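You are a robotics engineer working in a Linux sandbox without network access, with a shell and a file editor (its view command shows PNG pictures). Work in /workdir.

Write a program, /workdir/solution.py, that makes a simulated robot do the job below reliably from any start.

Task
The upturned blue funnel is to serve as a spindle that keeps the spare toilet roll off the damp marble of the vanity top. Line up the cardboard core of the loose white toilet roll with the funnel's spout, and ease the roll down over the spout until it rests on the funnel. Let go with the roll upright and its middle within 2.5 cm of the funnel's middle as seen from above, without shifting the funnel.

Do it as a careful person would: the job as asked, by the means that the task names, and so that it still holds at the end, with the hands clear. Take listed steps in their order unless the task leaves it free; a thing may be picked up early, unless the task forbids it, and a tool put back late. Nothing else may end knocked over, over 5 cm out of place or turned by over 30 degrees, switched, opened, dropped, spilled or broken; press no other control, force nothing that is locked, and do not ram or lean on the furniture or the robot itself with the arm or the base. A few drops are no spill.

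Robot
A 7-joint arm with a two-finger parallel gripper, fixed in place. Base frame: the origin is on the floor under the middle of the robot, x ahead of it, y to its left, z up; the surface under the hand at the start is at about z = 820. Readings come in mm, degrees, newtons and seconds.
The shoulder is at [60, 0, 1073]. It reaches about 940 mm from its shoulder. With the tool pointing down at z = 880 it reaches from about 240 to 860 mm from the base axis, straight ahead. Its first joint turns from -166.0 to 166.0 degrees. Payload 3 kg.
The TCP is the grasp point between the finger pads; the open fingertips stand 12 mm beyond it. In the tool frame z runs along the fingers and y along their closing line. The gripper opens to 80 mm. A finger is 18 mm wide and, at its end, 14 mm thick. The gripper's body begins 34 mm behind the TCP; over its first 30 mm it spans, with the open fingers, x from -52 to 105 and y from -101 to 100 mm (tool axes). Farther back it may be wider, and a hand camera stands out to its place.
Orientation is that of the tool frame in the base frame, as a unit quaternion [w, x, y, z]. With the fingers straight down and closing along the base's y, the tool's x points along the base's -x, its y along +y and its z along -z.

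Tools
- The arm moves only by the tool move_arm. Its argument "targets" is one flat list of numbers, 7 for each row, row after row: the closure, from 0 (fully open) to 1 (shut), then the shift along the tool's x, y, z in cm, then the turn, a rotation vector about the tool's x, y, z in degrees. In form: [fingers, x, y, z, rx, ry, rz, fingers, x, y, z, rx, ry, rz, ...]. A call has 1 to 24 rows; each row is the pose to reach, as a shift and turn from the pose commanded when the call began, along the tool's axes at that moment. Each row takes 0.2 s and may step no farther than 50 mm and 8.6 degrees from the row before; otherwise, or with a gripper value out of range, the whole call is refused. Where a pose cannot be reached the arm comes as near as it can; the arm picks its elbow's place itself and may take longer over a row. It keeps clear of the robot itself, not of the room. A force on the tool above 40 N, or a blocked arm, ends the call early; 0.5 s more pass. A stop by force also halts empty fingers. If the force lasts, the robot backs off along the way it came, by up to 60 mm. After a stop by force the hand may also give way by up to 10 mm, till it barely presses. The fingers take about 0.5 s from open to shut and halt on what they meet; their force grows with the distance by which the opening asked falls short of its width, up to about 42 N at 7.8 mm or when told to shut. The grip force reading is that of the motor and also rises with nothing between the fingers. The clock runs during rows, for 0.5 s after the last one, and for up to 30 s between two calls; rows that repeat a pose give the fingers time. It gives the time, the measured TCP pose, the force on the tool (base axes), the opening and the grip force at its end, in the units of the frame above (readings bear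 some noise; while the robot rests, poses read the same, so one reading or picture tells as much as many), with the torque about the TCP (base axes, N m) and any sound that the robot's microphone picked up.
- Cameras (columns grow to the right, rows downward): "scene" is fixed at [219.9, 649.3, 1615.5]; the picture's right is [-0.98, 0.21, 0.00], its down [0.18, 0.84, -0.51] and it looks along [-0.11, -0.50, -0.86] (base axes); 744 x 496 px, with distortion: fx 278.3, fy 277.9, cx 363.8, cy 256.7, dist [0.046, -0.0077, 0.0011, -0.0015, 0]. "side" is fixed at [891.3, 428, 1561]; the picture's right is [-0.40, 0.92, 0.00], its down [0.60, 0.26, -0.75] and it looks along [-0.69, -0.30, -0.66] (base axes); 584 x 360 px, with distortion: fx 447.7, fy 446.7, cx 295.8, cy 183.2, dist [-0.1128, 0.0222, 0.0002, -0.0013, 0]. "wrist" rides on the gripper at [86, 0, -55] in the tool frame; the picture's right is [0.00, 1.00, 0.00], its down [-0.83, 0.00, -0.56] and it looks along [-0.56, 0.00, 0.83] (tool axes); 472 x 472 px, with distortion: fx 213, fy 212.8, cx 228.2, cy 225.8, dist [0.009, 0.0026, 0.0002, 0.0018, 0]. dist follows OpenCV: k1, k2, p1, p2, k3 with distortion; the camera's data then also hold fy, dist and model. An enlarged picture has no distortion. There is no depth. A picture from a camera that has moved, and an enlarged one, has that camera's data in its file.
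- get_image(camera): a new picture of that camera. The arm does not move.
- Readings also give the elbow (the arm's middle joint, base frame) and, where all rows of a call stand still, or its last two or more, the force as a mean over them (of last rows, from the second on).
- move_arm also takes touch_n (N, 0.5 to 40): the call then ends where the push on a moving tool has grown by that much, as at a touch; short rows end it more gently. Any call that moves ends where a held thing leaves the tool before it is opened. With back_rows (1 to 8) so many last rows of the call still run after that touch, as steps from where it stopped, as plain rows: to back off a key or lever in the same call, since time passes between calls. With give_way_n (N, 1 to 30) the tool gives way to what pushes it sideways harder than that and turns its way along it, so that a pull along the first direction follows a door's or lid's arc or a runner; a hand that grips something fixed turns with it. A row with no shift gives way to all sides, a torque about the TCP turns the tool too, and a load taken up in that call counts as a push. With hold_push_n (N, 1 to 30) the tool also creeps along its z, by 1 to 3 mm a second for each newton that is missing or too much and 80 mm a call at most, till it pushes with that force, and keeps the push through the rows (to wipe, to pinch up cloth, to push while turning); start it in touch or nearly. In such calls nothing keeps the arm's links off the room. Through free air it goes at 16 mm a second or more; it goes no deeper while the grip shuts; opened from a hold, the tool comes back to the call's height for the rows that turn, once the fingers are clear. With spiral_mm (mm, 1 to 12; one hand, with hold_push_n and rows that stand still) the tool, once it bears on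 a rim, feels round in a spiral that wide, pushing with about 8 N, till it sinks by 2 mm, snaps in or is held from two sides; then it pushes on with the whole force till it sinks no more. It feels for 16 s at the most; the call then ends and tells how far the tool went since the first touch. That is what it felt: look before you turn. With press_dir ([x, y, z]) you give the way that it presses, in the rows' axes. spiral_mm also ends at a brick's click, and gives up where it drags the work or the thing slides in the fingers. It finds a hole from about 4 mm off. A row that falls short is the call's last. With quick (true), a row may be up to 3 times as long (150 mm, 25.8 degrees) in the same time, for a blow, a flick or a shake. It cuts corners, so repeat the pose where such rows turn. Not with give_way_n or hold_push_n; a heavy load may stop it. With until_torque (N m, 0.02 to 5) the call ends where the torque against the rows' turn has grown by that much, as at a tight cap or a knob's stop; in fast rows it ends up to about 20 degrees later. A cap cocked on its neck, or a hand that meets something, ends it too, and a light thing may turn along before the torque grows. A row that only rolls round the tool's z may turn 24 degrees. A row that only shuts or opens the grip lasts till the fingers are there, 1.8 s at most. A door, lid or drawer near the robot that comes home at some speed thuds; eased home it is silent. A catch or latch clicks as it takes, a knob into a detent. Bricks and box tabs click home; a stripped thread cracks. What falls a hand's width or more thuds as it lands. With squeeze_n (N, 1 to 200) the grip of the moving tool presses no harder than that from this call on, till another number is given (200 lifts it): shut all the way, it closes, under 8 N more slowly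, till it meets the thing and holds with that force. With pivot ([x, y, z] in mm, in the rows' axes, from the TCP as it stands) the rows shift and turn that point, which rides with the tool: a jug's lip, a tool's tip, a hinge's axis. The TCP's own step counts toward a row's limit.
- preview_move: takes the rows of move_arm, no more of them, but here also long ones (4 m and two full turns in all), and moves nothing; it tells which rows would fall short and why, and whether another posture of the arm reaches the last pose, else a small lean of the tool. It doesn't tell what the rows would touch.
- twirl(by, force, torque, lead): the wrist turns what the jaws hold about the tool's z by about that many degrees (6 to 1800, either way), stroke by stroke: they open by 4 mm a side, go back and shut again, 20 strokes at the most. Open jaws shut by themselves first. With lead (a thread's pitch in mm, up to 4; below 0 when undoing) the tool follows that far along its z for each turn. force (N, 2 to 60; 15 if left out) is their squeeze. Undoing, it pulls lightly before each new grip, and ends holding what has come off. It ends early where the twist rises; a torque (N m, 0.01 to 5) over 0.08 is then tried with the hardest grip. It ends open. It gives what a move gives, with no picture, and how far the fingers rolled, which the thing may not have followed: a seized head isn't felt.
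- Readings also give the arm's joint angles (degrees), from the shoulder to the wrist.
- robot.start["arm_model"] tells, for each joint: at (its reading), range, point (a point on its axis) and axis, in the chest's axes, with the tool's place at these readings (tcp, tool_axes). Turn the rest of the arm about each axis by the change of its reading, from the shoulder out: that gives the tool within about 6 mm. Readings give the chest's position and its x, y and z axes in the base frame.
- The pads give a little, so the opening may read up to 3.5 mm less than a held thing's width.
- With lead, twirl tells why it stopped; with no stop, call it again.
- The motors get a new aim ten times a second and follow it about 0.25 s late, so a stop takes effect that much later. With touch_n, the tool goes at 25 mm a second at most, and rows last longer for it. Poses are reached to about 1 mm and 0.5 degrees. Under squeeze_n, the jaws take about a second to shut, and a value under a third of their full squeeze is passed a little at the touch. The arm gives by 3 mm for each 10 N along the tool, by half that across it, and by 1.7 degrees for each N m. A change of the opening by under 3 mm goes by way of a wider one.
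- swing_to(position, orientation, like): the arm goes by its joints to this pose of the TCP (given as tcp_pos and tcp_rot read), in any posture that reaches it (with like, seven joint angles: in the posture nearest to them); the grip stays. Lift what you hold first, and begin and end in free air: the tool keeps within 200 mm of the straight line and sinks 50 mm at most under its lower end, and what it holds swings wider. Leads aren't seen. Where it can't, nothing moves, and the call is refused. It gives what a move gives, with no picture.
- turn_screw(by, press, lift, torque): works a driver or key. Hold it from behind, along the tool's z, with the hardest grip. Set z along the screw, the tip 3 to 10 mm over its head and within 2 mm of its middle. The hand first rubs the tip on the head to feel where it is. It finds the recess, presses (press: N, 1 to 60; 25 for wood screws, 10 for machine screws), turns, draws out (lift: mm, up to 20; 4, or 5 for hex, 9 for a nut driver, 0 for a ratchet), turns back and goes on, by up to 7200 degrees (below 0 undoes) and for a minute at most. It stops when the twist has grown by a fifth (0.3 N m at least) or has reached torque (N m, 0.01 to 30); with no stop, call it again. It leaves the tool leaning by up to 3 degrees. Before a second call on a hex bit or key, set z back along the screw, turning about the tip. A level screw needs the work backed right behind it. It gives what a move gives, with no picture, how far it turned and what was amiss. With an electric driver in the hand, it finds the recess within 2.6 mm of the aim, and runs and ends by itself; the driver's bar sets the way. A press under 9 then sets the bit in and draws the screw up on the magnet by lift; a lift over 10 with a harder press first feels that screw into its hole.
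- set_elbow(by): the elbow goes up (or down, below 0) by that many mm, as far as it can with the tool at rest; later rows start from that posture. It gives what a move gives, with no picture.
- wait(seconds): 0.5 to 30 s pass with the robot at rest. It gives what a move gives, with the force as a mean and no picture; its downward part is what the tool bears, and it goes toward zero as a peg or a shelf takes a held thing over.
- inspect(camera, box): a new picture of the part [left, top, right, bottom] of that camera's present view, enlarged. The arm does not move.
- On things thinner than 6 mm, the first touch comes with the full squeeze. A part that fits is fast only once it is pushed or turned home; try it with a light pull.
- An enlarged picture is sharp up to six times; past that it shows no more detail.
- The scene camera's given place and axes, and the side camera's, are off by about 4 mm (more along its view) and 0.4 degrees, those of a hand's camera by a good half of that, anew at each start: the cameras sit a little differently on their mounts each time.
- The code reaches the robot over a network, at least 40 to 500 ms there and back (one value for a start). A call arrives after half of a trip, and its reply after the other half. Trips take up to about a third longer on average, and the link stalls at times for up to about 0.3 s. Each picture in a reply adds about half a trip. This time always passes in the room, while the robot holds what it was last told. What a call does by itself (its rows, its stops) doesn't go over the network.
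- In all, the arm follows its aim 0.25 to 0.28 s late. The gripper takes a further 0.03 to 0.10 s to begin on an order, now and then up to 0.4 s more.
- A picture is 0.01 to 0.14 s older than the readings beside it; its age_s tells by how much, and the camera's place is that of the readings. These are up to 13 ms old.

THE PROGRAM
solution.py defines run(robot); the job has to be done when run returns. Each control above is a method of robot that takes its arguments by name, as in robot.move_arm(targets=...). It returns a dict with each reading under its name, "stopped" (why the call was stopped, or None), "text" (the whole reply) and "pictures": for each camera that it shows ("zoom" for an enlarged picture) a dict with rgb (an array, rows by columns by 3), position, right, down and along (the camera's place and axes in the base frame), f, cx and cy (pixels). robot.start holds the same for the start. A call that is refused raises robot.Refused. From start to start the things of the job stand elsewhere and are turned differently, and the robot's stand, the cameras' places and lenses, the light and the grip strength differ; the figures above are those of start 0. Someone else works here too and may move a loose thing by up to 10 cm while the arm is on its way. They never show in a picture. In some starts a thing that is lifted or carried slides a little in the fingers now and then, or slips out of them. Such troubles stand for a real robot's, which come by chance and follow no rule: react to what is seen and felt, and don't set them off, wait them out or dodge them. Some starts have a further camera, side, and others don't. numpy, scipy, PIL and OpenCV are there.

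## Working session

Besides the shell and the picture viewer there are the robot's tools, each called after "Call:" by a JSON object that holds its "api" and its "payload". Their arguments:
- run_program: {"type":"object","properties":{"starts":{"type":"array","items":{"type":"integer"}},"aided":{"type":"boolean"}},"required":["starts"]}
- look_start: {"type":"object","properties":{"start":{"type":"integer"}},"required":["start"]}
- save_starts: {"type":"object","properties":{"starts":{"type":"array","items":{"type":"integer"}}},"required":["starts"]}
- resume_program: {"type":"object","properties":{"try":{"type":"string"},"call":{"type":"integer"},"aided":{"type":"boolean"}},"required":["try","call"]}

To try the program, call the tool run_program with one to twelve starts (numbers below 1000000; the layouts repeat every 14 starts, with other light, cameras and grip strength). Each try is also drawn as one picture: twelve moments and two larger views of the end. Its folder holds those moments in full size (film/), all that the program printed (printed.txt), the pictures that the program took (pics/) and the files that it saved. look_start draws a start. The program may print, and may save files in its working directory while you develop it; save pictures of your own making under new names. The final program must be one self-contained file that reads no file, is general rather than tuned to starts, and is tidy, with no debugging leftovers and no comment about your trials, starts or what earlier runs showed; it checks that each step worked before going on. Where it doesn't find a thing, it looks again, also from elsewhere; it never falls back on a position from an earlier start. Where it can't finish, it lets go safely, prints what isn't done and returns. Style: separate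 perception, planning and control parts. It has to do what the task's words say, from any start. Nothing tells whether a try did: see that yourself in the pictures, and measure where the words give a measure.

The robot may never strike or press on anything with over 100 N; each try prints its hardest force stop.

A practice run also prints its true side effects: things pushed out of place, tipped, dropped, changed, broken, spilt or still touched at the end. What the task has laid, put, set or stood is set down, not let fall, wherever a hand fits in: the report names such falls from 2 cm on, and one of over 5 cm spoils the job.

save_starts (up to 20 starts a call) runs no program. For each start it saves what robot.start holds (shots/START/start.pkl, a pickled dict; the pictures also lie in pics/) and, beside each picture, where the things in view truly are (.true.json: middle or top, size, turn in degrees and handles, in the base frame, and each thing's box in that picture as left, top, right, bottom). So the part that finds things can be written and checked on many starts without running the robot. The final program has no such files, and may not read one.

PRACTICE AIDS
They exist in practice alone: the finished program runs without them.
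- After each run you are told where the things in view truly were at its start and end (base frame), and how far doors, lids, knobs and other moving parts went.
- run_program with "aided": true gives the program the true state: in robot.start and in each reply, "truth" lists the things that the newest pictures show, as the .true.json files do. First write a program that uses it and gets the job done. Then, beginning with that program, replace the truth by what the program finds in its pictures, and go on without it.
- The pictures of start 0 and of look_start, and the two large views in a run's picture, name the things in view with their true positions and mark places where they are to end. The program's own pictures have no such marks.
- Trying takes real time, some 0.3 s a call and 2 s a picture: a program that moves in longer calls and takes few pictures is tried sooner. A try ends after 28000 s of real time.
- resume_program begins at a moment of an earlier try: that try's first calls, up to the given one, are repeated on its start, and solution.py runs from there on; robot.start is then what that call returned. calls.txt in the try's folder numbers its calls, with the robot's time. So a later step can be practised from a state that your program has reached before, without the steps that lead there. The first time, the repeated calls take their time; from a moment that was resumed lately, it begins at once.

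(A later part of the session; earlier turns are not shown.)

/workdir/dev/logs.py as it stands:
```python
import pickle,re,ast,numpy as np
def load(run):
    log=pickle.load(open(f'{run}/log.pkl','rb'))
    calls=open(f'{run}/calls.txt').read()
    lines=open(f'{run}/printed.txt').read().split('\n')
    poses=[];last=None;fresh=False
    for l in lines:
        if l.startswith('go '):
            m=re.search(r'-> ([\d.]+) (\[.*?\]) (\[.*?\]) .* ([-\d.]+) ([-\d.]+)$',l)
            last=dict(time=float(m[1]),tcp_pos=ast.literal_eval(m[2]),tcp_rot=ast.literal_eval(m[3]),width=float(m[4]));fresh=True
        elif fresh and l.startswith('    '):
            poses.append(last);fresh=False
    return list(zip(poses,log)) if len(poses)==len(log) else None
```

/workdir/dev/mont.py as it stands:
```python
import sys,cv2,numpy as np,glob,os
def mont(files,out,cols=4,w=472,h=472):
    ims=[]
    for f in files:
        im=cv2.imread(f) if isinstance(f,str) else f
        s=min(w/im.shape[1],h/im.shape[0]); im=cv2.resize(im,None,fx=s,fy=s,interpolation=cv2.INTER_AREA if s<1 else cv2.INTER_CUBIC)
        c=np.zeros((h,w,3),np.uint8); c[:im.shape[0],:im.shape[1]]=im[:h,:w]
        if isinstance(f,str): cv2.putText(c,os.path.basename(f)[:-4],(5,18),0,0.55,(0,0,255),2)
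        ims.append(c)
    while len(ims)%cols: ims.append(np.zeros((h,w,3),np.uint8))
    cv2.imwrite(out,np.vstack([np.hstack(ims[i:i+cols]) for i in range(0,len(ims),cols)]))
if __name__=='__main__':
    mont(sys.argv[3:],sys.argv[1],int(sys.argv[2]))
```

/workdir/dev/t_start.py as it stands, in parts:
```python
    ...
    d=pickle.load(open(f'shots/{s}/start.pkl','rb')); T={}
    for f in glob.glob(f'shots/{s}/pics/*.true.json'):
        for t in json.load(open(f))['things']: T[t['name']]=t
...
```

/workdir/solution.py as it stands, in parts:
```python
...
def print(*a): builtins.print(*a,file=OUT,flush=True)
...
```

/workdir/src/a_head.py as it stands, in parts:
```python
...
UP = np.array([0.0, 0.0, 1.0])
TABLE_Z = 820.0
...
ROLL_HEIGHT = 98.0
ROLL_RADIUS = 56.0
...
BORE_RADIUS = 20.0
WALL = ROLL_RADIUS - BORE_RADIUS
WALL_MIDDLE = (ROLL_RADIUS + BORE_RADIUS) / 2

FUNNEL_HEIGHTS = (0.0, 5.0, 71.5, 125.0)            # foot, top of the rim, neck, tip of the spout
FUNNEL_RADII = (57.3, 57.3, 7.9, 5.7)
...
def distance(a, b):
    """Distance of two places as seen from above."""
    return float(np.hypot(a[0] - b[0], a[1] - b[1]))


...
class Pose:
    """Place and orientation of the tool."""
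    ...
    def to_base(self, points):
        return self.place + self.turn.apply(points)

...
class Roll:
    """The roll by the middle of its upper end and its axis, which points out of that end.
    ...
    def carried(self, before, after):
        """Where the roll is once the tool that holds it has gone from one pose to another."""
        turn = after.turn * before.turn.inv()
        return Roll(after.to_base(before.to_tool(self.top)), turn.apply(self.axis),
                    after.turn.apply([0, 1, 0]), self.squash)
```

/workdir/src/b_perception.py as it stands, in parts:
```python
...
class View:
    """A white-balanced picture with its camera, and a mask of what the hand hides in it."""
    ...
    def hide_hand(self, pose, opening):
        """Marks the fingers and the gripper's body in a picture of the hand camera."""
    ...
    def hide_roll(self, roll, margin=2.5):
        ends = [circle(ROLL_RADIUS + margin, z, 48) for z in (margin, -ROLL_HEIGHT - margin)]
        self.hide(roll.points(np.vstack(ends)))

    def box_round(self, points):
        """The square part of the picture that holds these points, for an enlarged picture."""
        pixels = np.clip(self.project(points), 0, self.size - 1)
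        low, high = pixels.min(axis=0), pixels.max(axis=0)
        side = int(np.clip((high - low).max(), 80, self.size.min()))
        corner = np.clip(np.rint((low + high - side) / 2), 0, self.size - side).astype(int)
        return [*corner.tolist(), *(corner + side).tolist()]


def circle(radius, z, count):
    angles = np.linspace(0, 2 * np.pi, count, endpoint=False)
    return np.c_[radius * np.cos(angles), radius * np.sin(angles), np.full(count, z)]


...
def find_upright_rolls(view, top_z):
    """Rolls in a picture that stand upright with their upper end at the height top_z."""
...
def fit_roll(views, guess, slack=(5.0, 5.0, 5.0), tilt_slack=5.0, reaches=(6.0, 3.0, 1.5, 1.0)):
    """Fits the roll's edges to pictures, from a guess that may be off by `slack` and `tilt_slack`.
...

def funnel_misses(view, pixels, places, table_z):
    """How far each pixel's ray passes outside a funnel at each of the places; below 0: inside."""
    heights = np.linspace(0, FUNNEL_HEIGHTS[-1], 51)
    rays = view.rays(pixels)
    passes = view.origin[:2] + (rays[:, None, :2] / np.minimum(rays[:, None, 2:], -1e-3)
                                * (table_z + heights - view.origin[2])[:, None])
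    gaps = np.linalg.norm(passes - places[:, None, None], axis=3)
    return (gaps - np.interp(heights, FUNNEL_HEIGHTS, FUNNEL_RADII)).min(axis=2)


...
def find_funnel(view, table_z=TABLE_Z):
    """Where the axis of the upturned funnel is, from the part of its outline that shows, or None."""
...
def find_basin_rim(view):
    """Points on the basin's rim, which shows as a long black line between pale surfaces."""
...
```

View /workdir/dev/m.png

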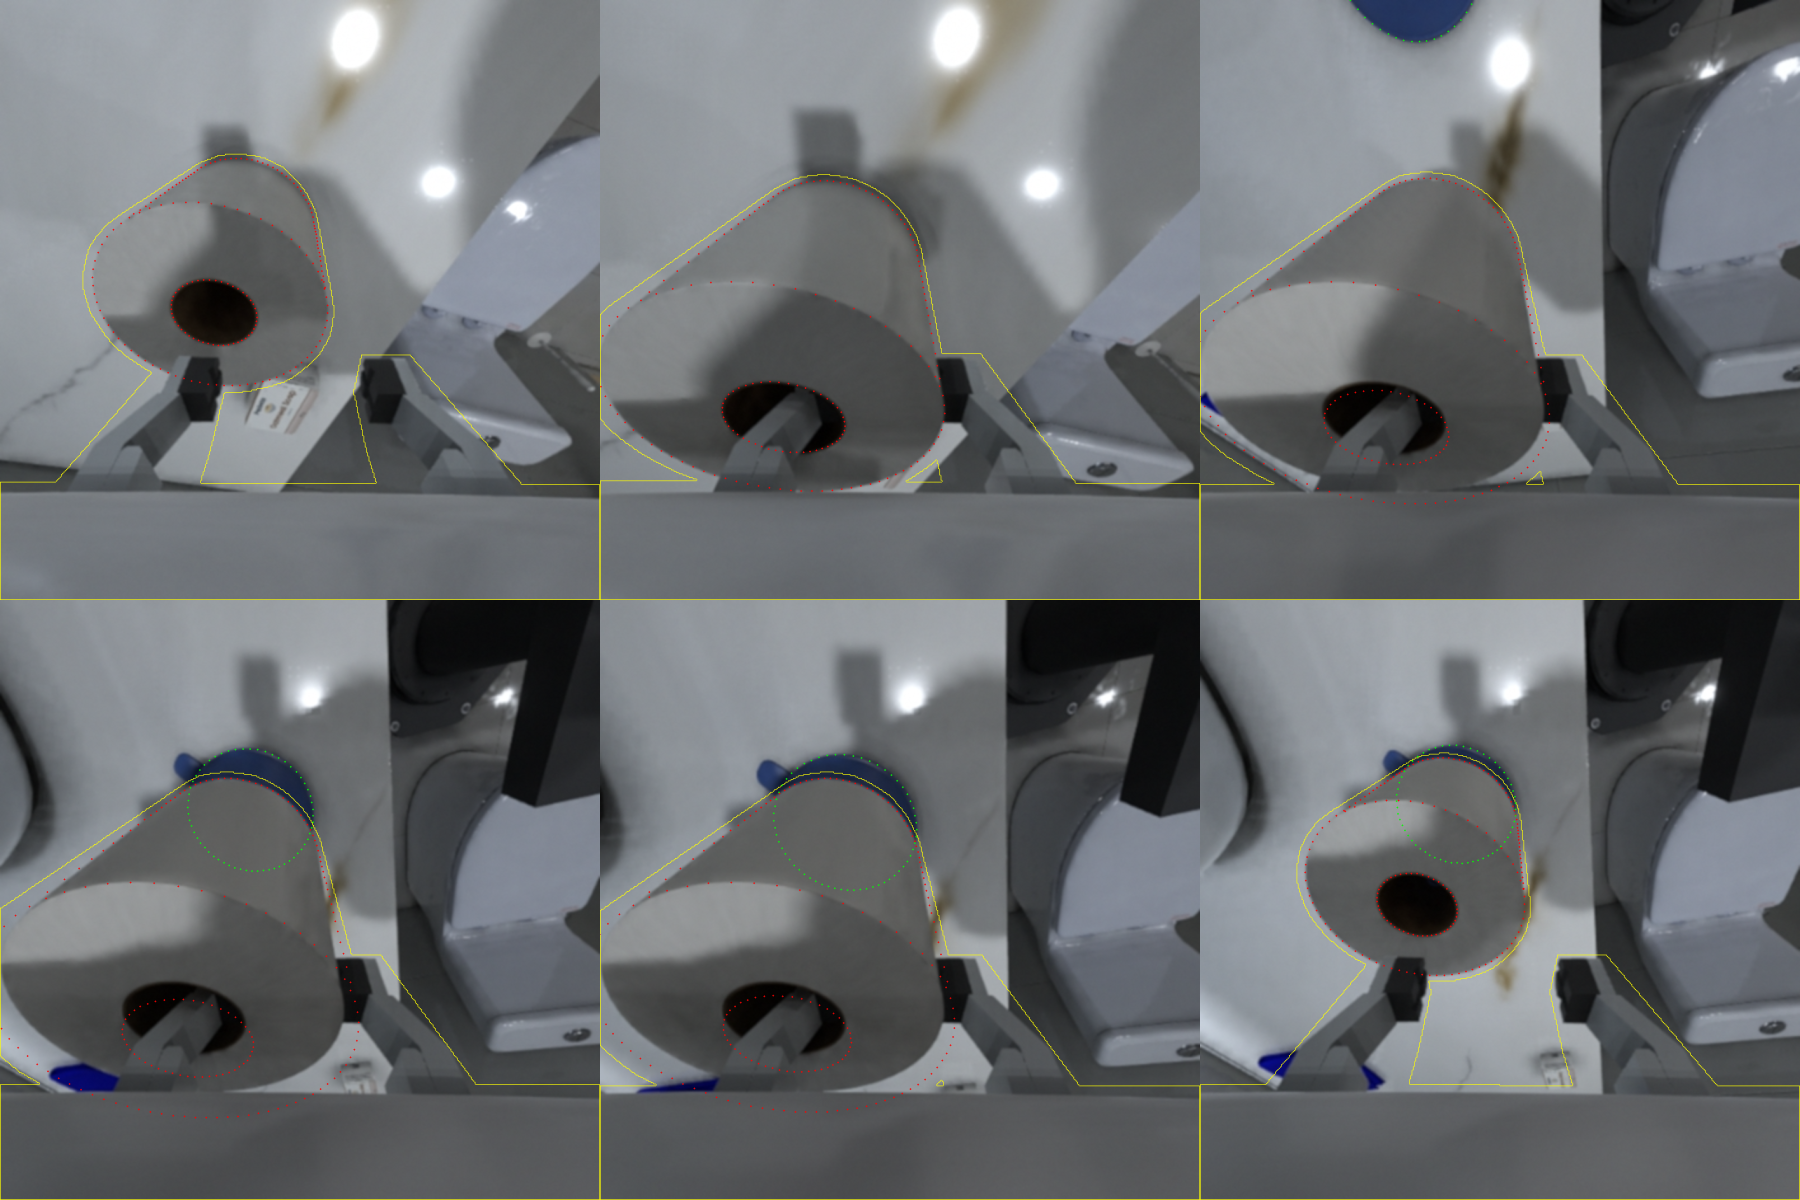

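```bash
cd /workdir && python3 - <<'EOF'
import pickle,glob,numpy as np
for s in range(0,60,3):
    d=pickle.load(open(f'shots/{s}/start.pkl','rb'))
    print(s,d['tcp_pos'],d['tcp_rot'],d['chest position'],d['joint angles'],d['width'])
print(d['arm_model']); print(d.keys())
EOF
cat > dev/t_fit2.py <<'EOF'
import sys,glob,time
sys.path.insert(0,'dev')
from logs import load
exec(open('src/a_head.py').read()+open('src/b_perception.py').read())
def pose_of(r):
    w,x,y,z=r['tcp_rot']; return Pose(np.array(r['tcp_pos'],float),Rotation.from_quat([x,y,z,w]))
np.set_printoptions(precision=1,suppress=True)
for run in sys.argv[1:]:
    L=load(run)
    if L is None: print(run,'mismatch'); continue
    print(run); err=0; held=None
    for i,(r,g) in enumerate(L):
        T={t['name']:t for t in g['truth']}; p=g['pictures']['wrist']; v=View(p); P=pose_of(r)
        v.origin=v.origin-err*v.axes[2]; v.hide_hand(P,r['width'])
        s=f"{i} z{P.place[2]:.0f} w{r['width']}"; roll=None;fu=None
        if 'toilet roll' in T:
            c=np.array(T['toilet roll']['centre'])
            if 20<r['width']<40:
                sq=r['width']/36
                guess=Roll(P.to_base([0,-38*sq,-12]),UP,P.turn.apply([0,1,0]),sq) if held is None else held[0].carried(held[1],P)
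                roll,a,b=fit_roll([v],guess); held=(roll,P)
                u=P.turn.apply([0,1,0]); c=c+u*((P.place-c)@u)*(1-sq)
            else:
                f=find_upright_rolls(v,c[2]+49)
                if f:
                    roll,a,b=fit_roll([v],f[0])
                    if i==1: err=(roll.top[2]-918)/v.axes[2][2]; s+=f' ERR {err:.1f}'
            if roll is not None:
                s+=f" d{P.turn.inv().apply(roll.middle-c)} tilt {roll.tilt:.1f}/{T['toilet roll']['tilt']} sq {roll.squash:.2f} sh {a:.2f} {b:.2f}"
                v.hide_roll(roll)
            else: s+=' noroll'
        if 'funnel' in T:
            f=T['funnel']; y=np.radians(f['yaw']); F=np.array([*(np.array(f['centre'][:2])-10*np.array([np.cos(y),np.sin(y)])),820])
            if distance(F,P.place)<100:
                fu=find_funnel(v); s+=f" F {None if fu is None else P.turn.inv().apply(fu-F)[:2]} at {distance(F,P.place):.0f}"
                if fu is not None and roll is not None: s+=f" REL {P.turn.inv().apply((roll.bottom-fu)-(c-F))[:2]}"
        if i in (1,2,3) or i>len(L)-7: print('  ',s)
EOF
python3 dev/t_fit2.py runs/008_start{1,2,3,4,5,6,7,8,9,10,11,12}
```

```text
0 [486.8, 70.5, 1151.6] [0.0, 0.0, 1.0, 0.0] [0.2, 0.2, 1072.9] [8.0, -22.8, 1.2, 130.4, 0.5, 72.4, 9.0] 79.9
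3 [401.3, 112.9, 1177.9] [0.0, 0.0, 1.0, 0.0] [0.0, 0.0, 1073.0] [13.8, -36.5, 3.5, 137.3, 2.1, 79.2, 16.2] 79.7
6 [491.3, -51.7, 1177.0] [0.0, 0.0, 1.0, 0.0] [0.1, 0.1, 1073.1] [-5.1, -22.8, -1.5, 126.7, -0.6, 76.1, -6.3] 80.4
9 [279.1, 424.8, 1241.3] [0.0, 0.0, 1.0, 0.0] [0.0, 0.1, 1073.3] [60.6, -14.6, 1.9, 109.6, 0.5, 85.0, 62.3] 80.0
12 [436.6, 330.3, 1163.5] [0.0, 0.0, 1.0, 0.0] [0.0, -0.2, 1073.0] [40.3, -10.9, 0.9, 117.2, 0.2, 73.7, 41.1] 80.0
15 [378.6, 62.6, 1220.2] [0.0, 0.0, 1.0, 0.0] [0.0, -0.0, 1073.0] [5.7, -42.2, 3.7, 134.8, 2.5, 87.4, 8.3] 80.0
18 [116.5, 368.0, 1235.8] [0.0, 0.0, 1.0, 0.0] [0.1, 0.0, 1073.0] [73.2, -33.4, 5.8, 126.5, 3.2, 86.8, 77.9] 80.2
21 [357.9, 274.0, 1150.1] [0.0, 0.0, 1.0, 0.0] [-0.1, 0.1, 1072.9] [39.9, -27.8, 2.3, 134.9, 1.1, 72.9, 41.6] 79.9
24 [491.3, -96.3, 1165.3] [-0.001, 0.0, 1.0, 0.001] [-0.0, 0.1, 1073.0] [-10.0, -21.3, -2.2, 127.0, -0.8, 74.4, -11.8] 79.9
27 [471.5, 237.9, 1230.5] [0.0, 0.0, 1.0, 0.0] [-0.0, -0.0, 1073.0] [28.4, -15.3, 1.4, 111.8, 0.4, 83.4, 29.7] 80.0
30 [199.6, 442.1, 1219.4] [0.0, 0.0, 1.0, 0.0] [0.0, -0.0, 1073.0] [71.3, -17.5, 1.0, 115.6, 0.3, 81.8, 72.2] 80.2
33 [269.1, 371.1, 1226.0] [0.0, 0.0, 1.0, 0.0] [-0.2, 0.1, 1072.9] [56.5, -24.0, 3.3, 120.6, 1.3, 83.4, 59.3] 79.9
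36 [312.1, 306.9, 1188.8] [0.0, 0.0, 1.0, 0.0] [0.1, 0.1, 1072.9] [47.5, -29.5, 2.5, 130.6, 1.3, 78.9, 49.4] 79.9
39 [272.6, 440.4, 1248.3] [0.0, 0.0, 1.0, 0.0] [-0.1, 0.0, 1072.8] [62.5, -12.5, 1.5, 106.4, 0.3, 86.1, 64.0] 80.1
42 [520.9, 173.4, 1207.4] [0.0, 0.0, 1.0, 0.0] [0.1, 0.1, 1072.9] [18.6, -12.5, 1.8, 112.5, 0.4, 80.1, 20.3] 80.1
45 [77.2, 490.1, 1188.3] [0.0, 0.0, 1.0, 0.0] [-0.1, 0.1, 1072.9] [63.5, -14.1, 21.8, 115.6, 5.3, 77.5, 83.6] 80.1
48 [264.6, 437.8, 1177.7] [0.0, 0.0, 1.0, 0.0] [0.0, -0.1, 1072.9] [63.8, -14.1, 1.0, 118.4, 0.3, 75.7, 64.8] 79.9
51 [257.5, 452.3, 1216.9] [0.0, 0.0, 1.0, 0.0] [0.1, 0.0, 1073.1] [64.8, -12.3, 1.4, 110.8, 0.3, 81.5, 66.2] 79.9
54 [-27.5, 404.2, 1173.9] [0.0, 0.0, 1.0, 0.0] [-0.0, -0.1, 1073.0] [71.4, -29.7, 25.2, 130.0, 12.5, 77.6, 90.9] 80.1
57 [400.2, -73.9, 1258.4] [0.0, 0.0, 1.0, 0.0] [0.1, -0.1, 1073.1] [-3.8, -36.9, -5.7, 125.5, -3.4, 91.2, -8.5] 80.0
{'at': [-3.83, -36.85, -5.67, 125.52, -3.4, 91.21, -8.45], 'range': [[-164.0, 164.0], [-99.0, 99.0], [-164.0, 164.0], [6.0, 174.0], [-164.0, 164.0], [-33.0, 179.0], [-209.0, 119.0]], 'point': [[60.0, 0.0, 0.0], [60.0, 0.0, 0.0], [-129.1, 12.7, 252.9], [-64.1, 0.1, 302.1], [313.2, -60.9, 392.5], [313.2, -60.9, 392.5], [400.3, -73.8, 285.4]], 'axis': [[0.0, 0.0, 1.0], [0.0669, 0.9978, 0.0], [-0.5984, 0.0401, 0.8002], [0.1455, 0.9876, 0.0593], [0.9889, -0.1469, 0.0209], [0.1469, 0.9891, 0.0], [-0.0002, 0.0, -1.0]], 'slides': [False, False, False, False, False, False, False], 'tcp': [400.2, -73.8, 185.4], 'tool_axes': [[-1.0, 0.0, 0.0002], [0.0, 1.0, 0.0], [-0.0002, 0.0, -1.0]]}
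dict_keys(['stopped', 'text', 'time', 'tcp_pos', 'tcp_rot', 'force', 'ft_torque', 'width', 'gripper_force', 'joint angles', 'elbow', 'chest position', 'chest axes', 'pictures', 'arm_model'])
runs/008_start1
   1 z960 w55.9 ERR 7.9 d[-0.9  0.8  6.5] tilt 0.3/0 sq 1.00 sh 1.00 0.93
   2 z907 w34.2 d[1.8 0.4 0.4] tilt 0.4/0 sq 0.95 sh 1.00 0.98
   3 z922 w34.1 d[ 2.7  2.2 -1.2] tilt 0.7/0 sq 0.93 sh 1.00 0.93
   8 z1051 w34.1 d[ 2.8  1.2 -1.2] tilt 1.1/0 sq 0.92 sh 1.00 0.92 F [3.6 0.4] at 37 REL [-1.3  1.6]
   9 z1010 w34.1 d[ 3.4  1.6 -1.6] tilt 1.1/0 sq 0.92 sh 1.00 0.89 F [3.7 0.2] at 36 REL [-0.9  2.2]
   10 z974 w34.1 d[ 3.4  1.1 -0.8] tilt 1.0/0 sq 0.92 sh 1.00 0.91 F [3.4 0.2] at 36 REL [-0.5  1.8]
   11 z966 w33.8 d[ 3.7  1.4 -1.4] tilt 1.0/0 sq 0.92 sh 1.00 0.87 F [3.7 0.1] at 34 REL [-0.5  2.1]
   12 z966 w51.8 noroll F [ 3.7 -0. ] at 34
   13 z1025 w51.8 d[ 3.4 -0.2  0.2] tilt 2.4/2 sq 1.00 sh 1.00 0.95 F [3.9 0.3] at 34 REL [-0.1  1.7]
runs/008_start2
   1 z960 w56.1 ERR 9.0 d[-7.   1.4  7.4] tilt 0.3/0 sq 1.00 sh 1.00 0.81
   2 z906 w33.0 d[-3.1  0.   0.7] tilt 0.2/0 sq 0.94 sh 0.88 0.89
   3 z921 w32.5 d[-2.5 -0.7  0.6] tilt 0.3/0 sq 0.93 sh 0.88 0.97
   8 z1051 w31.8 d[-2.2 -0.2  0.6] tilt 0.3/0 sq 0.92 sh 0.88 0.99 F [-1.5  2.7] at 37 REL [-0.4 -2.5]
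   9 z1009 w31.8 d[-1.9  0.   0.2] tilt 0.3/0 sq 0.92 sh 0.88 0.97 F [-1.   2.8] at 35 REL [-0.7 -2.4]
   10 z973 w31.8 d[-2.1  0.8  0.9] tilt 0.3/0 sq 0.92 sh 0.76 1.00 F [-1.2  3.6] at 33 REL [-0.6 -2.4]
   11 z969 w31.4 d[-2.   0.3  0.3] tilt 0.4/0 sq 0.91 sh 0.81 1.00 F [-1.1  3.2] at 33 REL [-0.5 -2.5]
   12 z969 w51.4 noroll F [-1.3  2.7] at 34
   13 z1029 w51.4 d[-2.4  2.   0.3] tilt 3.0/3 sq 1.00 sh 1.00 0.99 F [-1.7  3.2] at 34 REL [-0.3  1.1]
runs/008_start3
   1 z960 w56.1 ERR 3.1 d[-2.9 -1.6  2.5] tilt 0.7/0 sq 1.00 sh 1.00 0.98
   2 z960 w56.1 d[-1.2 -2.4 -0.2] tilt 0.1/0 sq 1.00 sh 1.00 0.98
   3 z906 w34.2 d[-1.2 -1.9 -0.2] tilt 0.3/0 sq 0.95 sh 1.00 0.93
   9 z1051 w33.5 d[-1.1 -2.1 -0. ] tilt 0.3/0 sq 0.93 sh 1.00 0.99 F [-0.2 -2.4] at 37 REL [-0.8  0.5]
   10 z1010 w33.5 d[-1.6 -2.1 -0.7] tilt 0.3/0 sq 0.93 sh 1.00 1.00 F [-0.7 -2.4] at 36 REL [-0.8  0.5]
   11 z974 w33.5 d[-1.1 -2.5 -0.1] tilt 0.3/0 sq 0.93 sh 1.00 0.99 F [-0.3 -2.3] at 35 REL [-0.7 -0.1]
   12 z964 w33.5 d[-1.1 -2.2 -0.3] tilt 0.3/0 sq 0.93 sh 1.00 0.98 F [-0.9 -1.7] at 34 REL [ 0.1 -0.5]
   13 z964 w52.7 noroll F [-0.9 -1.9] at 34
   14 z1024 w52.7 d[-1.1 -1.9 -0.2] tilt 2.5/3 sq 1.00 sh 1.00 0.98 F [-0.8 -2.1] at 35 REL [-0.   2.3]
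runs/008_start4
   1 z960 w56.1 ERR 4.8 d[-5.1  0.6  3.9] tilt 0.3/0 sq 1.00 sh 1.00 0.99
   2 z958 w56.1 d[-2.   1.1 -0.2] tilt 0.4/0 sq 1.00 sh 1.00 0.94
   3 z906 w33.8 d[-4.2  0.1  0.2] tilt 0.4/0 sq 0.94 sh 0.81 0.99
   9 z1050 w33.5 d[-1.6  1.6 -1.1] tilt 0.8/0 sq 0.91 sh 0.81 0.93 F [-1.8  0.8] at 37 REL [-0.2  1.3]
   10 z1010 w33.5 d[-2.   0.6 -0.2] tilt 0.4/0 sq 0.92 sh 0.81 0.99 F [-1.6  0.7] at 36 REL [-0.4  0.4]
   11 z973 w33.5 d[-2.6  1.3 -0.1] tilt 0.6/0 sq 0.92 sh 0.81 0.99 F [-1.7  0.3] at 35 REL [-1.2  1.6]
   12 z965 w33.3 d[-2.5  1.  -0.5] tilt 0.5/0 sq 0.91 sh 0.81 0.99 F [-1.9  1.1] at 35 REL [-0.8  0.4]
   13 z965 w52.1 noroll F [-2.5 -0.7] at 35
   14 z1025 w52.1 d[-2.5  1.4 -0.1] tilt 2.8/3 sq 1.00 sh 1.00 0.99 F [-2.2  1.2] at 35 REL [-0.1  2.5]
runs/008_start5
   1 z962 w56.1 noroll
   2 z961 w56.1 d[-4.2 -1.9  8.9] tilt 1.2/0 sq 1.00 sh 1.00 0.64
   3 z904 w33.4 d[-4.4 -1.2  4.8] tilt 1.3/0 sq 0.89 sh 0.12 0.76
   9 z1050 w33.4 d[-6.1 -2.4 10.3] tilt 0.4/0 sq 0.94 sh 0.94 0.96 F [-5.  -1.6] at 36 REL [-1.  -0.6]
   10 z1010 w33.4 d[-6.1 -2.3 10.3] tilt 0.4/0 sq 0.94 sh 0.94 0.98 F [-4.6 -1.7] at 36 REL [-1.4 -0.4]
   11 z976 w33.4 d[-6.7 -2.4 10. ] tilt 0.3/0 sq 0.93 sh 0.94 0.93 F [-4.6 -1.7] at 35 REL [-2.  -0.5]
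   12 z963 w33.4 d[-6.7 -2.6 10.7] tilt 0.1/0 sq 0.94 sh 0.94 0.93 F [-4.  -1.5] at 34 REL [-2.5 -1. ]
   13 z963 w52.0 noroll F [-4.1 -1.4] at 34
   14 z1023 w52.0 d[-4.4 -1.7  9.6] tilt 2.2/2 sq 1.00 sh 1.00 0.71 F [-4.1 -1.3] at 34 REL [0.5 1.3]
runs/008_start6
   1 z960 w56.1 ERR 2.3 d[-2.2 -2.5  1.9] tilt 0.3/0 sq 1.00 sh 1.00 0.95
   2 z906 w34.0 d[-2.9 -3.5  0.4] tilt 0.7/0 sq 0.96 sh 1.00 0.87
   3 z922 w34.0 d[-1.1 -1.8 -0.9] tilt 0.5/0 sq 0.93 sh 1.00 0.92
   8 z1052 w33.1 d[-0.6 -0.5 -1.6] tilt 1.0/0 sq 0.91 sh 1.00 0.78 F [-1.  -2.1] at 37 REL [-0.4  2. ]
   9 z1010 w33.1 d[-1.  -0.5 -1.4] tilt 1.0/0 sq 0.91 sh 1.00 0.72 F [-1. -2.] at 35 REL [-0.8  2.1]
   10 z973 w33.1 d[-0.4 -1.1 -1.5] tilt 1.0/0 sq 0.91 sh 1.00 0.69 F [-0.7 -2.2] at 35 REL [-0.5  1.6]
   11 z970 w33.1 d[-0.3 -0.9 -2. ] tilt 0.9/0 sq 0.90 sh 1.00 0.73 F [-0.9 -1.4] at 35 REL [-0.2  0.9]
   12 z970 w51.8 noroll F [-0.9 -1.3] at 35
   13 z1029 w51.8 d[-0.8 -2.1  0. ] tilt 2.3/2 sq 1.00 sh 1.00 0.97 F [-1.  -1.6] at 34 REL [-0.   1.6]
runs/008_start7
   1 z960 w56.3 ERR 2.8 d[ 1.4 -0.8  2.3] tilt 0.4/0 sq 1.00 sh 1.00 0.97
   2 z906 w34.4 d[ 2.2 -1.1  0.2] tilt 0.3/0 sq 0.95 sh 1.00 0.96
   3 z920 w33.9 d[ 2.3 -1.1  0.6] tilt 0.3/0 sq 0.95 sh 1.00 0.92
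   8 z1051 w33.9 d[ 2.6 -1.   0.5] tilt 0.2/0 sq 0.94 sh 1.00 0.95 F [ 3.4 -1.6] at 36 REL [-0.6  0.6]
   9 z1010 w33.9 d[ 2.2 -1.   1. ] tilt 0.2/0 sq 0.94 sh 1.00 0.95 F [ 3.8 -1.1] at 36 REL [-1.4  0.1]
   10 z974 w33.9 d[ 2.4 -1.  -0. ] tilt 0.2/0 sq 0.94 sh 1.00 0.95 F [ 3.7 -0.8] at 35 REL [-1.1 -0.2]
   11 z965 w33.5 d[ 2.5 -2.   0.6] tilt 0.4/0 sq 0.94 sh 1.00 0.94 F [ 2.4 -1. ] at 35 REL [ 0.4 -1.2]
   12 z965 w51.5 noroll F [ 2.5 -1.3] at 36
   13 z1025 w51.5 noroll F [ 2.5 -1.1] at 34
runs/008_start8
   1 z961 w56.1 ERR 5.8 d[-3.1 -4.1  4.8] tilt 0.3/0 sq 1.00 sh 1.00 0.89
   2 z907 w33.6 d[-0.2 -4.4  0.5] tilt 0.6/0 sq 0.93 sh 1.00 0.77
   3 z921 w33.4 d[ 0.1 -4.5  0. ] tilt 0.6/0 sq 0.92 sh 1.00 0.84
   4 z951 w33.0 d[-0.1 -4.   0.3] tilt 0.6/0 sq 0.92 sh 1.00 0.90
   5 z1001 w33.0 d[ 0.1 -4.2  0.3] tilt 0.6/0 sq 0.92 sh 1.00 0.93
   6 z1052 w13.0 d[ 0.8 -4.   1.8] tilt 0.5/0 sq 1.00 sh 1.00 0.94
   7 z1050 w0.3 noroll
   8 z1050 w0.3 noroll F [ 0.4 -4.1] at 38
runs/008_start9
   1 z960 w55.9 ERR 7.3 d[-0.2 -0.6  6. ] tilt 0.3/0 sq 1.00 sh 1.00 0.96
   2 z906 w33.0 d[ 3.3 -2.  -0.1] tilt 0.5/0 sq 0.95 sh 1.00 0.99
   3 z920 w32.0 d[ 3.1 -2.3  0. ] tilt 0.5/0 sq 0.94 sh 1.00 0.98
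   8 z1050 w32.3 d[ 3.3 -3.   0.4] tilt 0.4/0 sq 0.93 sh 1.00 0.98 F [ 5.  -1.3] at 38 REL [-1.4 -1.6]
   9 z1010 w31.6 d[ 3.3 -3.4 -0.4] tilt 0.4/0 sq 0.92 sh 1.00 1.00 F [ 4.9 -1.3] at 35 REL [-1.3 -1.9]
   10 z974 w31.6 d[ 4.  -3.1  0.2] tilt 0.4/0 sq 0.92 sh 1.00 0.99 F [ 4.1 -0.8] at 35 REL [ 0.1 -2.2]
   11 z965 w31.6 d[ 2.9 -2.9  0.3] tilt 0.6/0 sq 0.92 sh 1.00 0.99 F [ 3.5 -0.9] at 34 REL [-0.1 -2. ]
   12 z965 w51.9 noroll F [ 3.4 -1.2] at 34
   13 z1024 w51.9 d[ 3.7 -2.  -0.2] tilt 1.8/2 sq 1.00 sh 1.00 0.97 F [ 3.8 -1.2] at 32 REL [0.1 0.8]
runs/008_start10
   1 z962 w56.0 ERR 2.4 d[3.7 0.7 2. ] tilt 0.0/0 sq 1.00 sh 1.00 0.95
   2 z906 w34.8 d[4.4 0.  0. ] tilt 0.2/0 sq 0.96 sh 1.00 0.82
   3 z921 w33.6 d[ 4.8 -0.   0.7] tilt 0.2/0 sq 0.94 sh 1.00 0.97
   8 z1050 w33.7 d[ 5.5 -0.2 -0.1] tilt 0.5/0 sq 0.93 sh 1.00 0.94 F [4.5 0.2] at 36 REL [ 1.2 -0.4]
   9 z1010 w33.7 d[5.  0.1 0.1] tilt 0.5/0 sq 0.93 sh 1.00 0.95 F [4.6 0.6] at 35 REL [ 0.6 -0.4]
   10 z974 w33.7 d[ 4.8  0.5 -0.2] tilt 0.5/0 sq 0.93 sh 1.00 0.95 F [4.5 0.7] at 35 REL [ 0.5 -0.1]
   11 z966 w33.4 d[ 4.7 -0.6 -0.4] tilt 0.4/0 sq 0.93 sh 1.00 0.94 F [4.8 0.6] at 34 REL [ 0. -1.]
   12 z966 w52.1 noroll F [4.8 0.4] at 34
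   13 z1026 w52.1 d[ 5.  -0.3  0.3] tilt 3.5/4 sq 1.00 sh 1.00 0.98 F [4.9 0.5] at 34 REL [-1.2  1.6]
runs/008_start11
   1 z960 w56.1 noroll
   2 z960 w56.1 d[ 3.2 -2.3  1.7] tilt 0.4/0 sq 1.00 sh 1.00 0.98
   3 z906 w34.9 d[ 1.2 -1.1  2. ] tilt 0.5/0 sq 0.96 sh 0.94 0.92
   9 z1052 w33.6 d[ 2.7 -0.6  0. ] tilt 0.8/0 sq 0.90 sh 1.00 0.91 F [ 3.4 -3.2] at 37 REL [-1.2  2.8]
   10 z1010 w33.6 d[ 2.6 -0.4  0.6] tilt 0.7/0 sq 0.91 sh 1.00 0.89 F [ 3.4 -2.6] at 35 REL [-1.3  2.5]
   11 z974 w33.6 d[ 2.  -0.7  0.7] tilt 0.7/0 sq 0.91 sh 1.00 0.87 F [ 3.9 -2.3] at 35 REL [-2.4  1.8]
   12 z965 w33.5 d[ 2.1 -1.1  0.5] tilt 0.4/0 sq 0.91 sh 1.00 0.88 F [ 3.2 -2.9] at 34 REL [-1.3  2. ]
   13 z966 w51.8 noroll F [ 2.8 -2.8] at 34
   14 z1026 w51.8 d[ 3.  -2.9  1.7] tilt 3.9/4 sq 1.00 sh 1.00 0.99 F [ 2.9 -3.1] at 36 REL [2.1 2.8]
runs/008_start12
   1 z959 w55.9 ERR 4.6 d[-2.8 -0.9  3.8] tilt 0.1/0 sq 1.00 sh 1.00 0.93
   2 z906 w34.0 d[-0.3 -0.9 -0. ] tilt 0.2/0 sq 0.93 sh 1.00 0.91
   3 z922 w33.2 d[-0.5 -1.6 -0.1] tilt 0.3/0 sq 0.93 sh 1.00 0.90
   8 z1051 w33.1 d[-0.  -1.8  0.7] tilt 0.2/0 sq 0.93 sh 1.00 0.98 F [ 0.2 -2.1] at 36 REL [0.1 0.3]
   9 z1010 w33.1 d[-0.7 -1.4  0.6] tilt 0.3/0 sq 0.93 sh 1.00 0.95 F [-0.  -1.8] at 35 REL [-0.3  0.5]
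   10 z974 w33.1 d[-0.2 -2.1 -0. ] tilt 0.3/0 sq 0.92 sh 1.00 0.99 F [ 0.1 -1.7] at 35 REL [-0.1 -0.4]
   11 z965 w32.9 d[-0.5 -1.2  0.2] tilt 0.2/0 sq 0.92 sh 1.00 0.97 F [ 0.1 -0.7] at 35 REL [-0.3 -0.5]
   12 z965 w52.2 noroll F [ 0.5 -0.8] at 35
   13 z1025 w52.2 d[-0.1 -0.4  0.4] tilt 2.7/3 sq 1.00 sh 1.00 0.98 F [ 0.7 -0.5] at 35 REL [-1.5  2.4]
```

```bash
cd /workdir && python3 - <<'EOF'
s=open('src/b_perception.py').read()
a=s.index('    def box_round'); b=s.index('def circle')
s=s[:a].rstrip()+'\n\n\n'+s[b:]
s=s.replace('''def funnel_misses(''','''def confirm_roll(view, guesses):
    """The roll as fitted from the first of the guesses that the picture bears out, or None."""
    for guess in guesses:
        roll, core_share, other_share = fit_roll([view], guess)
        if core_share > 0.6 and other_share > 0.45:
            return roll
    return None


def funnel_misses(''')
s+='''

def estimate_camera_error(sightings):
    """How far the hand camera's given place is off, in tool axes, or None where sightings disagree.

    A sighting holds the tool's turn, the line of view and the seen top of the one roll that stands
    on the vanity. Its height gives one part of the error and a turn of the hand gives the others.
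    """
    along = sightings[0][0].inv().apply(sightings[0][1])
    expected = np.c_[(np.eye(3) - 0.6 * np.outer(along, along)) / 3.0, np.zeros((3, 2))]
    seen = [np.c_[turn.as_matrix(), np.eye(3)[:, :2]] / 0.7 for turn, _, _ in sightings]
    tops = [(top - UP * STANDING_TOP_Z) / 0.7 for _, _, top in sightings]
    rows, values = np.vstack([expected, *seen]), np.concatenate([np.zeros(3), *tops])
    solution = np.linalg.lstsq(rows, values, rcond=None)[0]
    return solution[:3] if np.linalg.norm(rows @ solution - values) < 4.5 else None


class Eyes:
    """Takes the pictures, and makes up for the error in the hand camera's place."""

    def __init__(self, robot):
        self.robot = robot
        self.fixed_cameras = [name for name in robot.start["pictures"] if name != "wrist"]
        self.camera_error = np.zeros(3)

    def view(self, camera):
        return View(self.robot.get_image(camera=camera)["pictures"][camera])

    def hand_view(self, pose, opening):
        view = self.view("wrist")
        view.origin = view.origin - pose.turn.apply(self.camera_error)
        view.hide_hand(pose, opening)
        return view

    def sighting(self, pose, view, roll):
        return pose.turn, view.axes[2], roll.top + pose.turn.apply(self.camera_error)

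    def calibrate(self, sightings):
        """Learns the error from the last sightings; tells whether they were of a roll at rest."""
        error = estimate_camera_error(sightings)
        if error is not None:
            self.camera_error = error
        return error is not None
'''
open('src/b_perception.py','w').write(s)
s=open('src/a_head.py').read()
s=s.replace('''WALL_MIDDLE = (ROLL_RADIUS + BORE_RADIUS) / 2
''','''WALL_MIDDLE = (ROLL_RADIUS + BORE_RADIUS) / 2
STANDING_TOP_Z = TABLE_Z + ROLL_HEIGHT
''')
open('src/a_head.py','w').write(s)
EOF
cat > dev/t_basin.py <<'EOF'
import sys,json,pickle,glob,time
sys.path.insert(0,'dev')
from mont import mont
exec(open('src/a_head.py').read()+open('src/b_perception.py').read())
def pose_of(r):
    w,x,y,z=r['tcp_rot']; return Pose(np.array(r['tcp_pos'],float),Rotation.from_quat([x,y,z,w]))
ims=[]
for s in range(28):
    d=pickle.load(open(f'shots/{s}/start.pkl','rb')); T={}
    for f in glob.glob(f'shots/{s}/pics/*.true.json'):
        for t in json.load(open(f))['things']: T[t['name']]=t
    im=np.full((300,300,3),255,np.uint8)
    px=lambda p:(int(225-p[1]/5),int(290-p[0]/4))
    for (c,p),col in zip(d['pictures'].items(),[(255,0,0),(0,160,0),(0,0,255)]):
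        v=View(p)
        if c=='wrist': v.hide_hand(pose_of(d),d['width'])
        for q in find_basin_rim(v): cv2.circle(im,px(q),0,col,-1)
    for n,t in T.items():
        if 'centre' in t: cv2.circle(im,px(t['centre']),12 if n in('toilet roll','funnel') else 3,(255,128,0) if n=='funnel' else (0,0,0),1)
    cv2.circle(im,px([0,0]),5,(0,0,0),-1); cv2.putText(im,str(s),(5,15),0,.5,(0,0,0)); cv2.rectangle(im,(0,0),(299,299),(0,0,0))
    ims.append(im)
print(list(d['pictures']),{n:t.get('centre') for n,t in T.items()})
mont(ims,'dev/m.png',7,300,300)
EOF
python3 dev/t_basin.py
```

```text
['scene', 'wrist', 'side'] {'toilet roll': [414.0, 650.0, 869.0], 'funnel': [464.0, 394.0, 882.0]}
```

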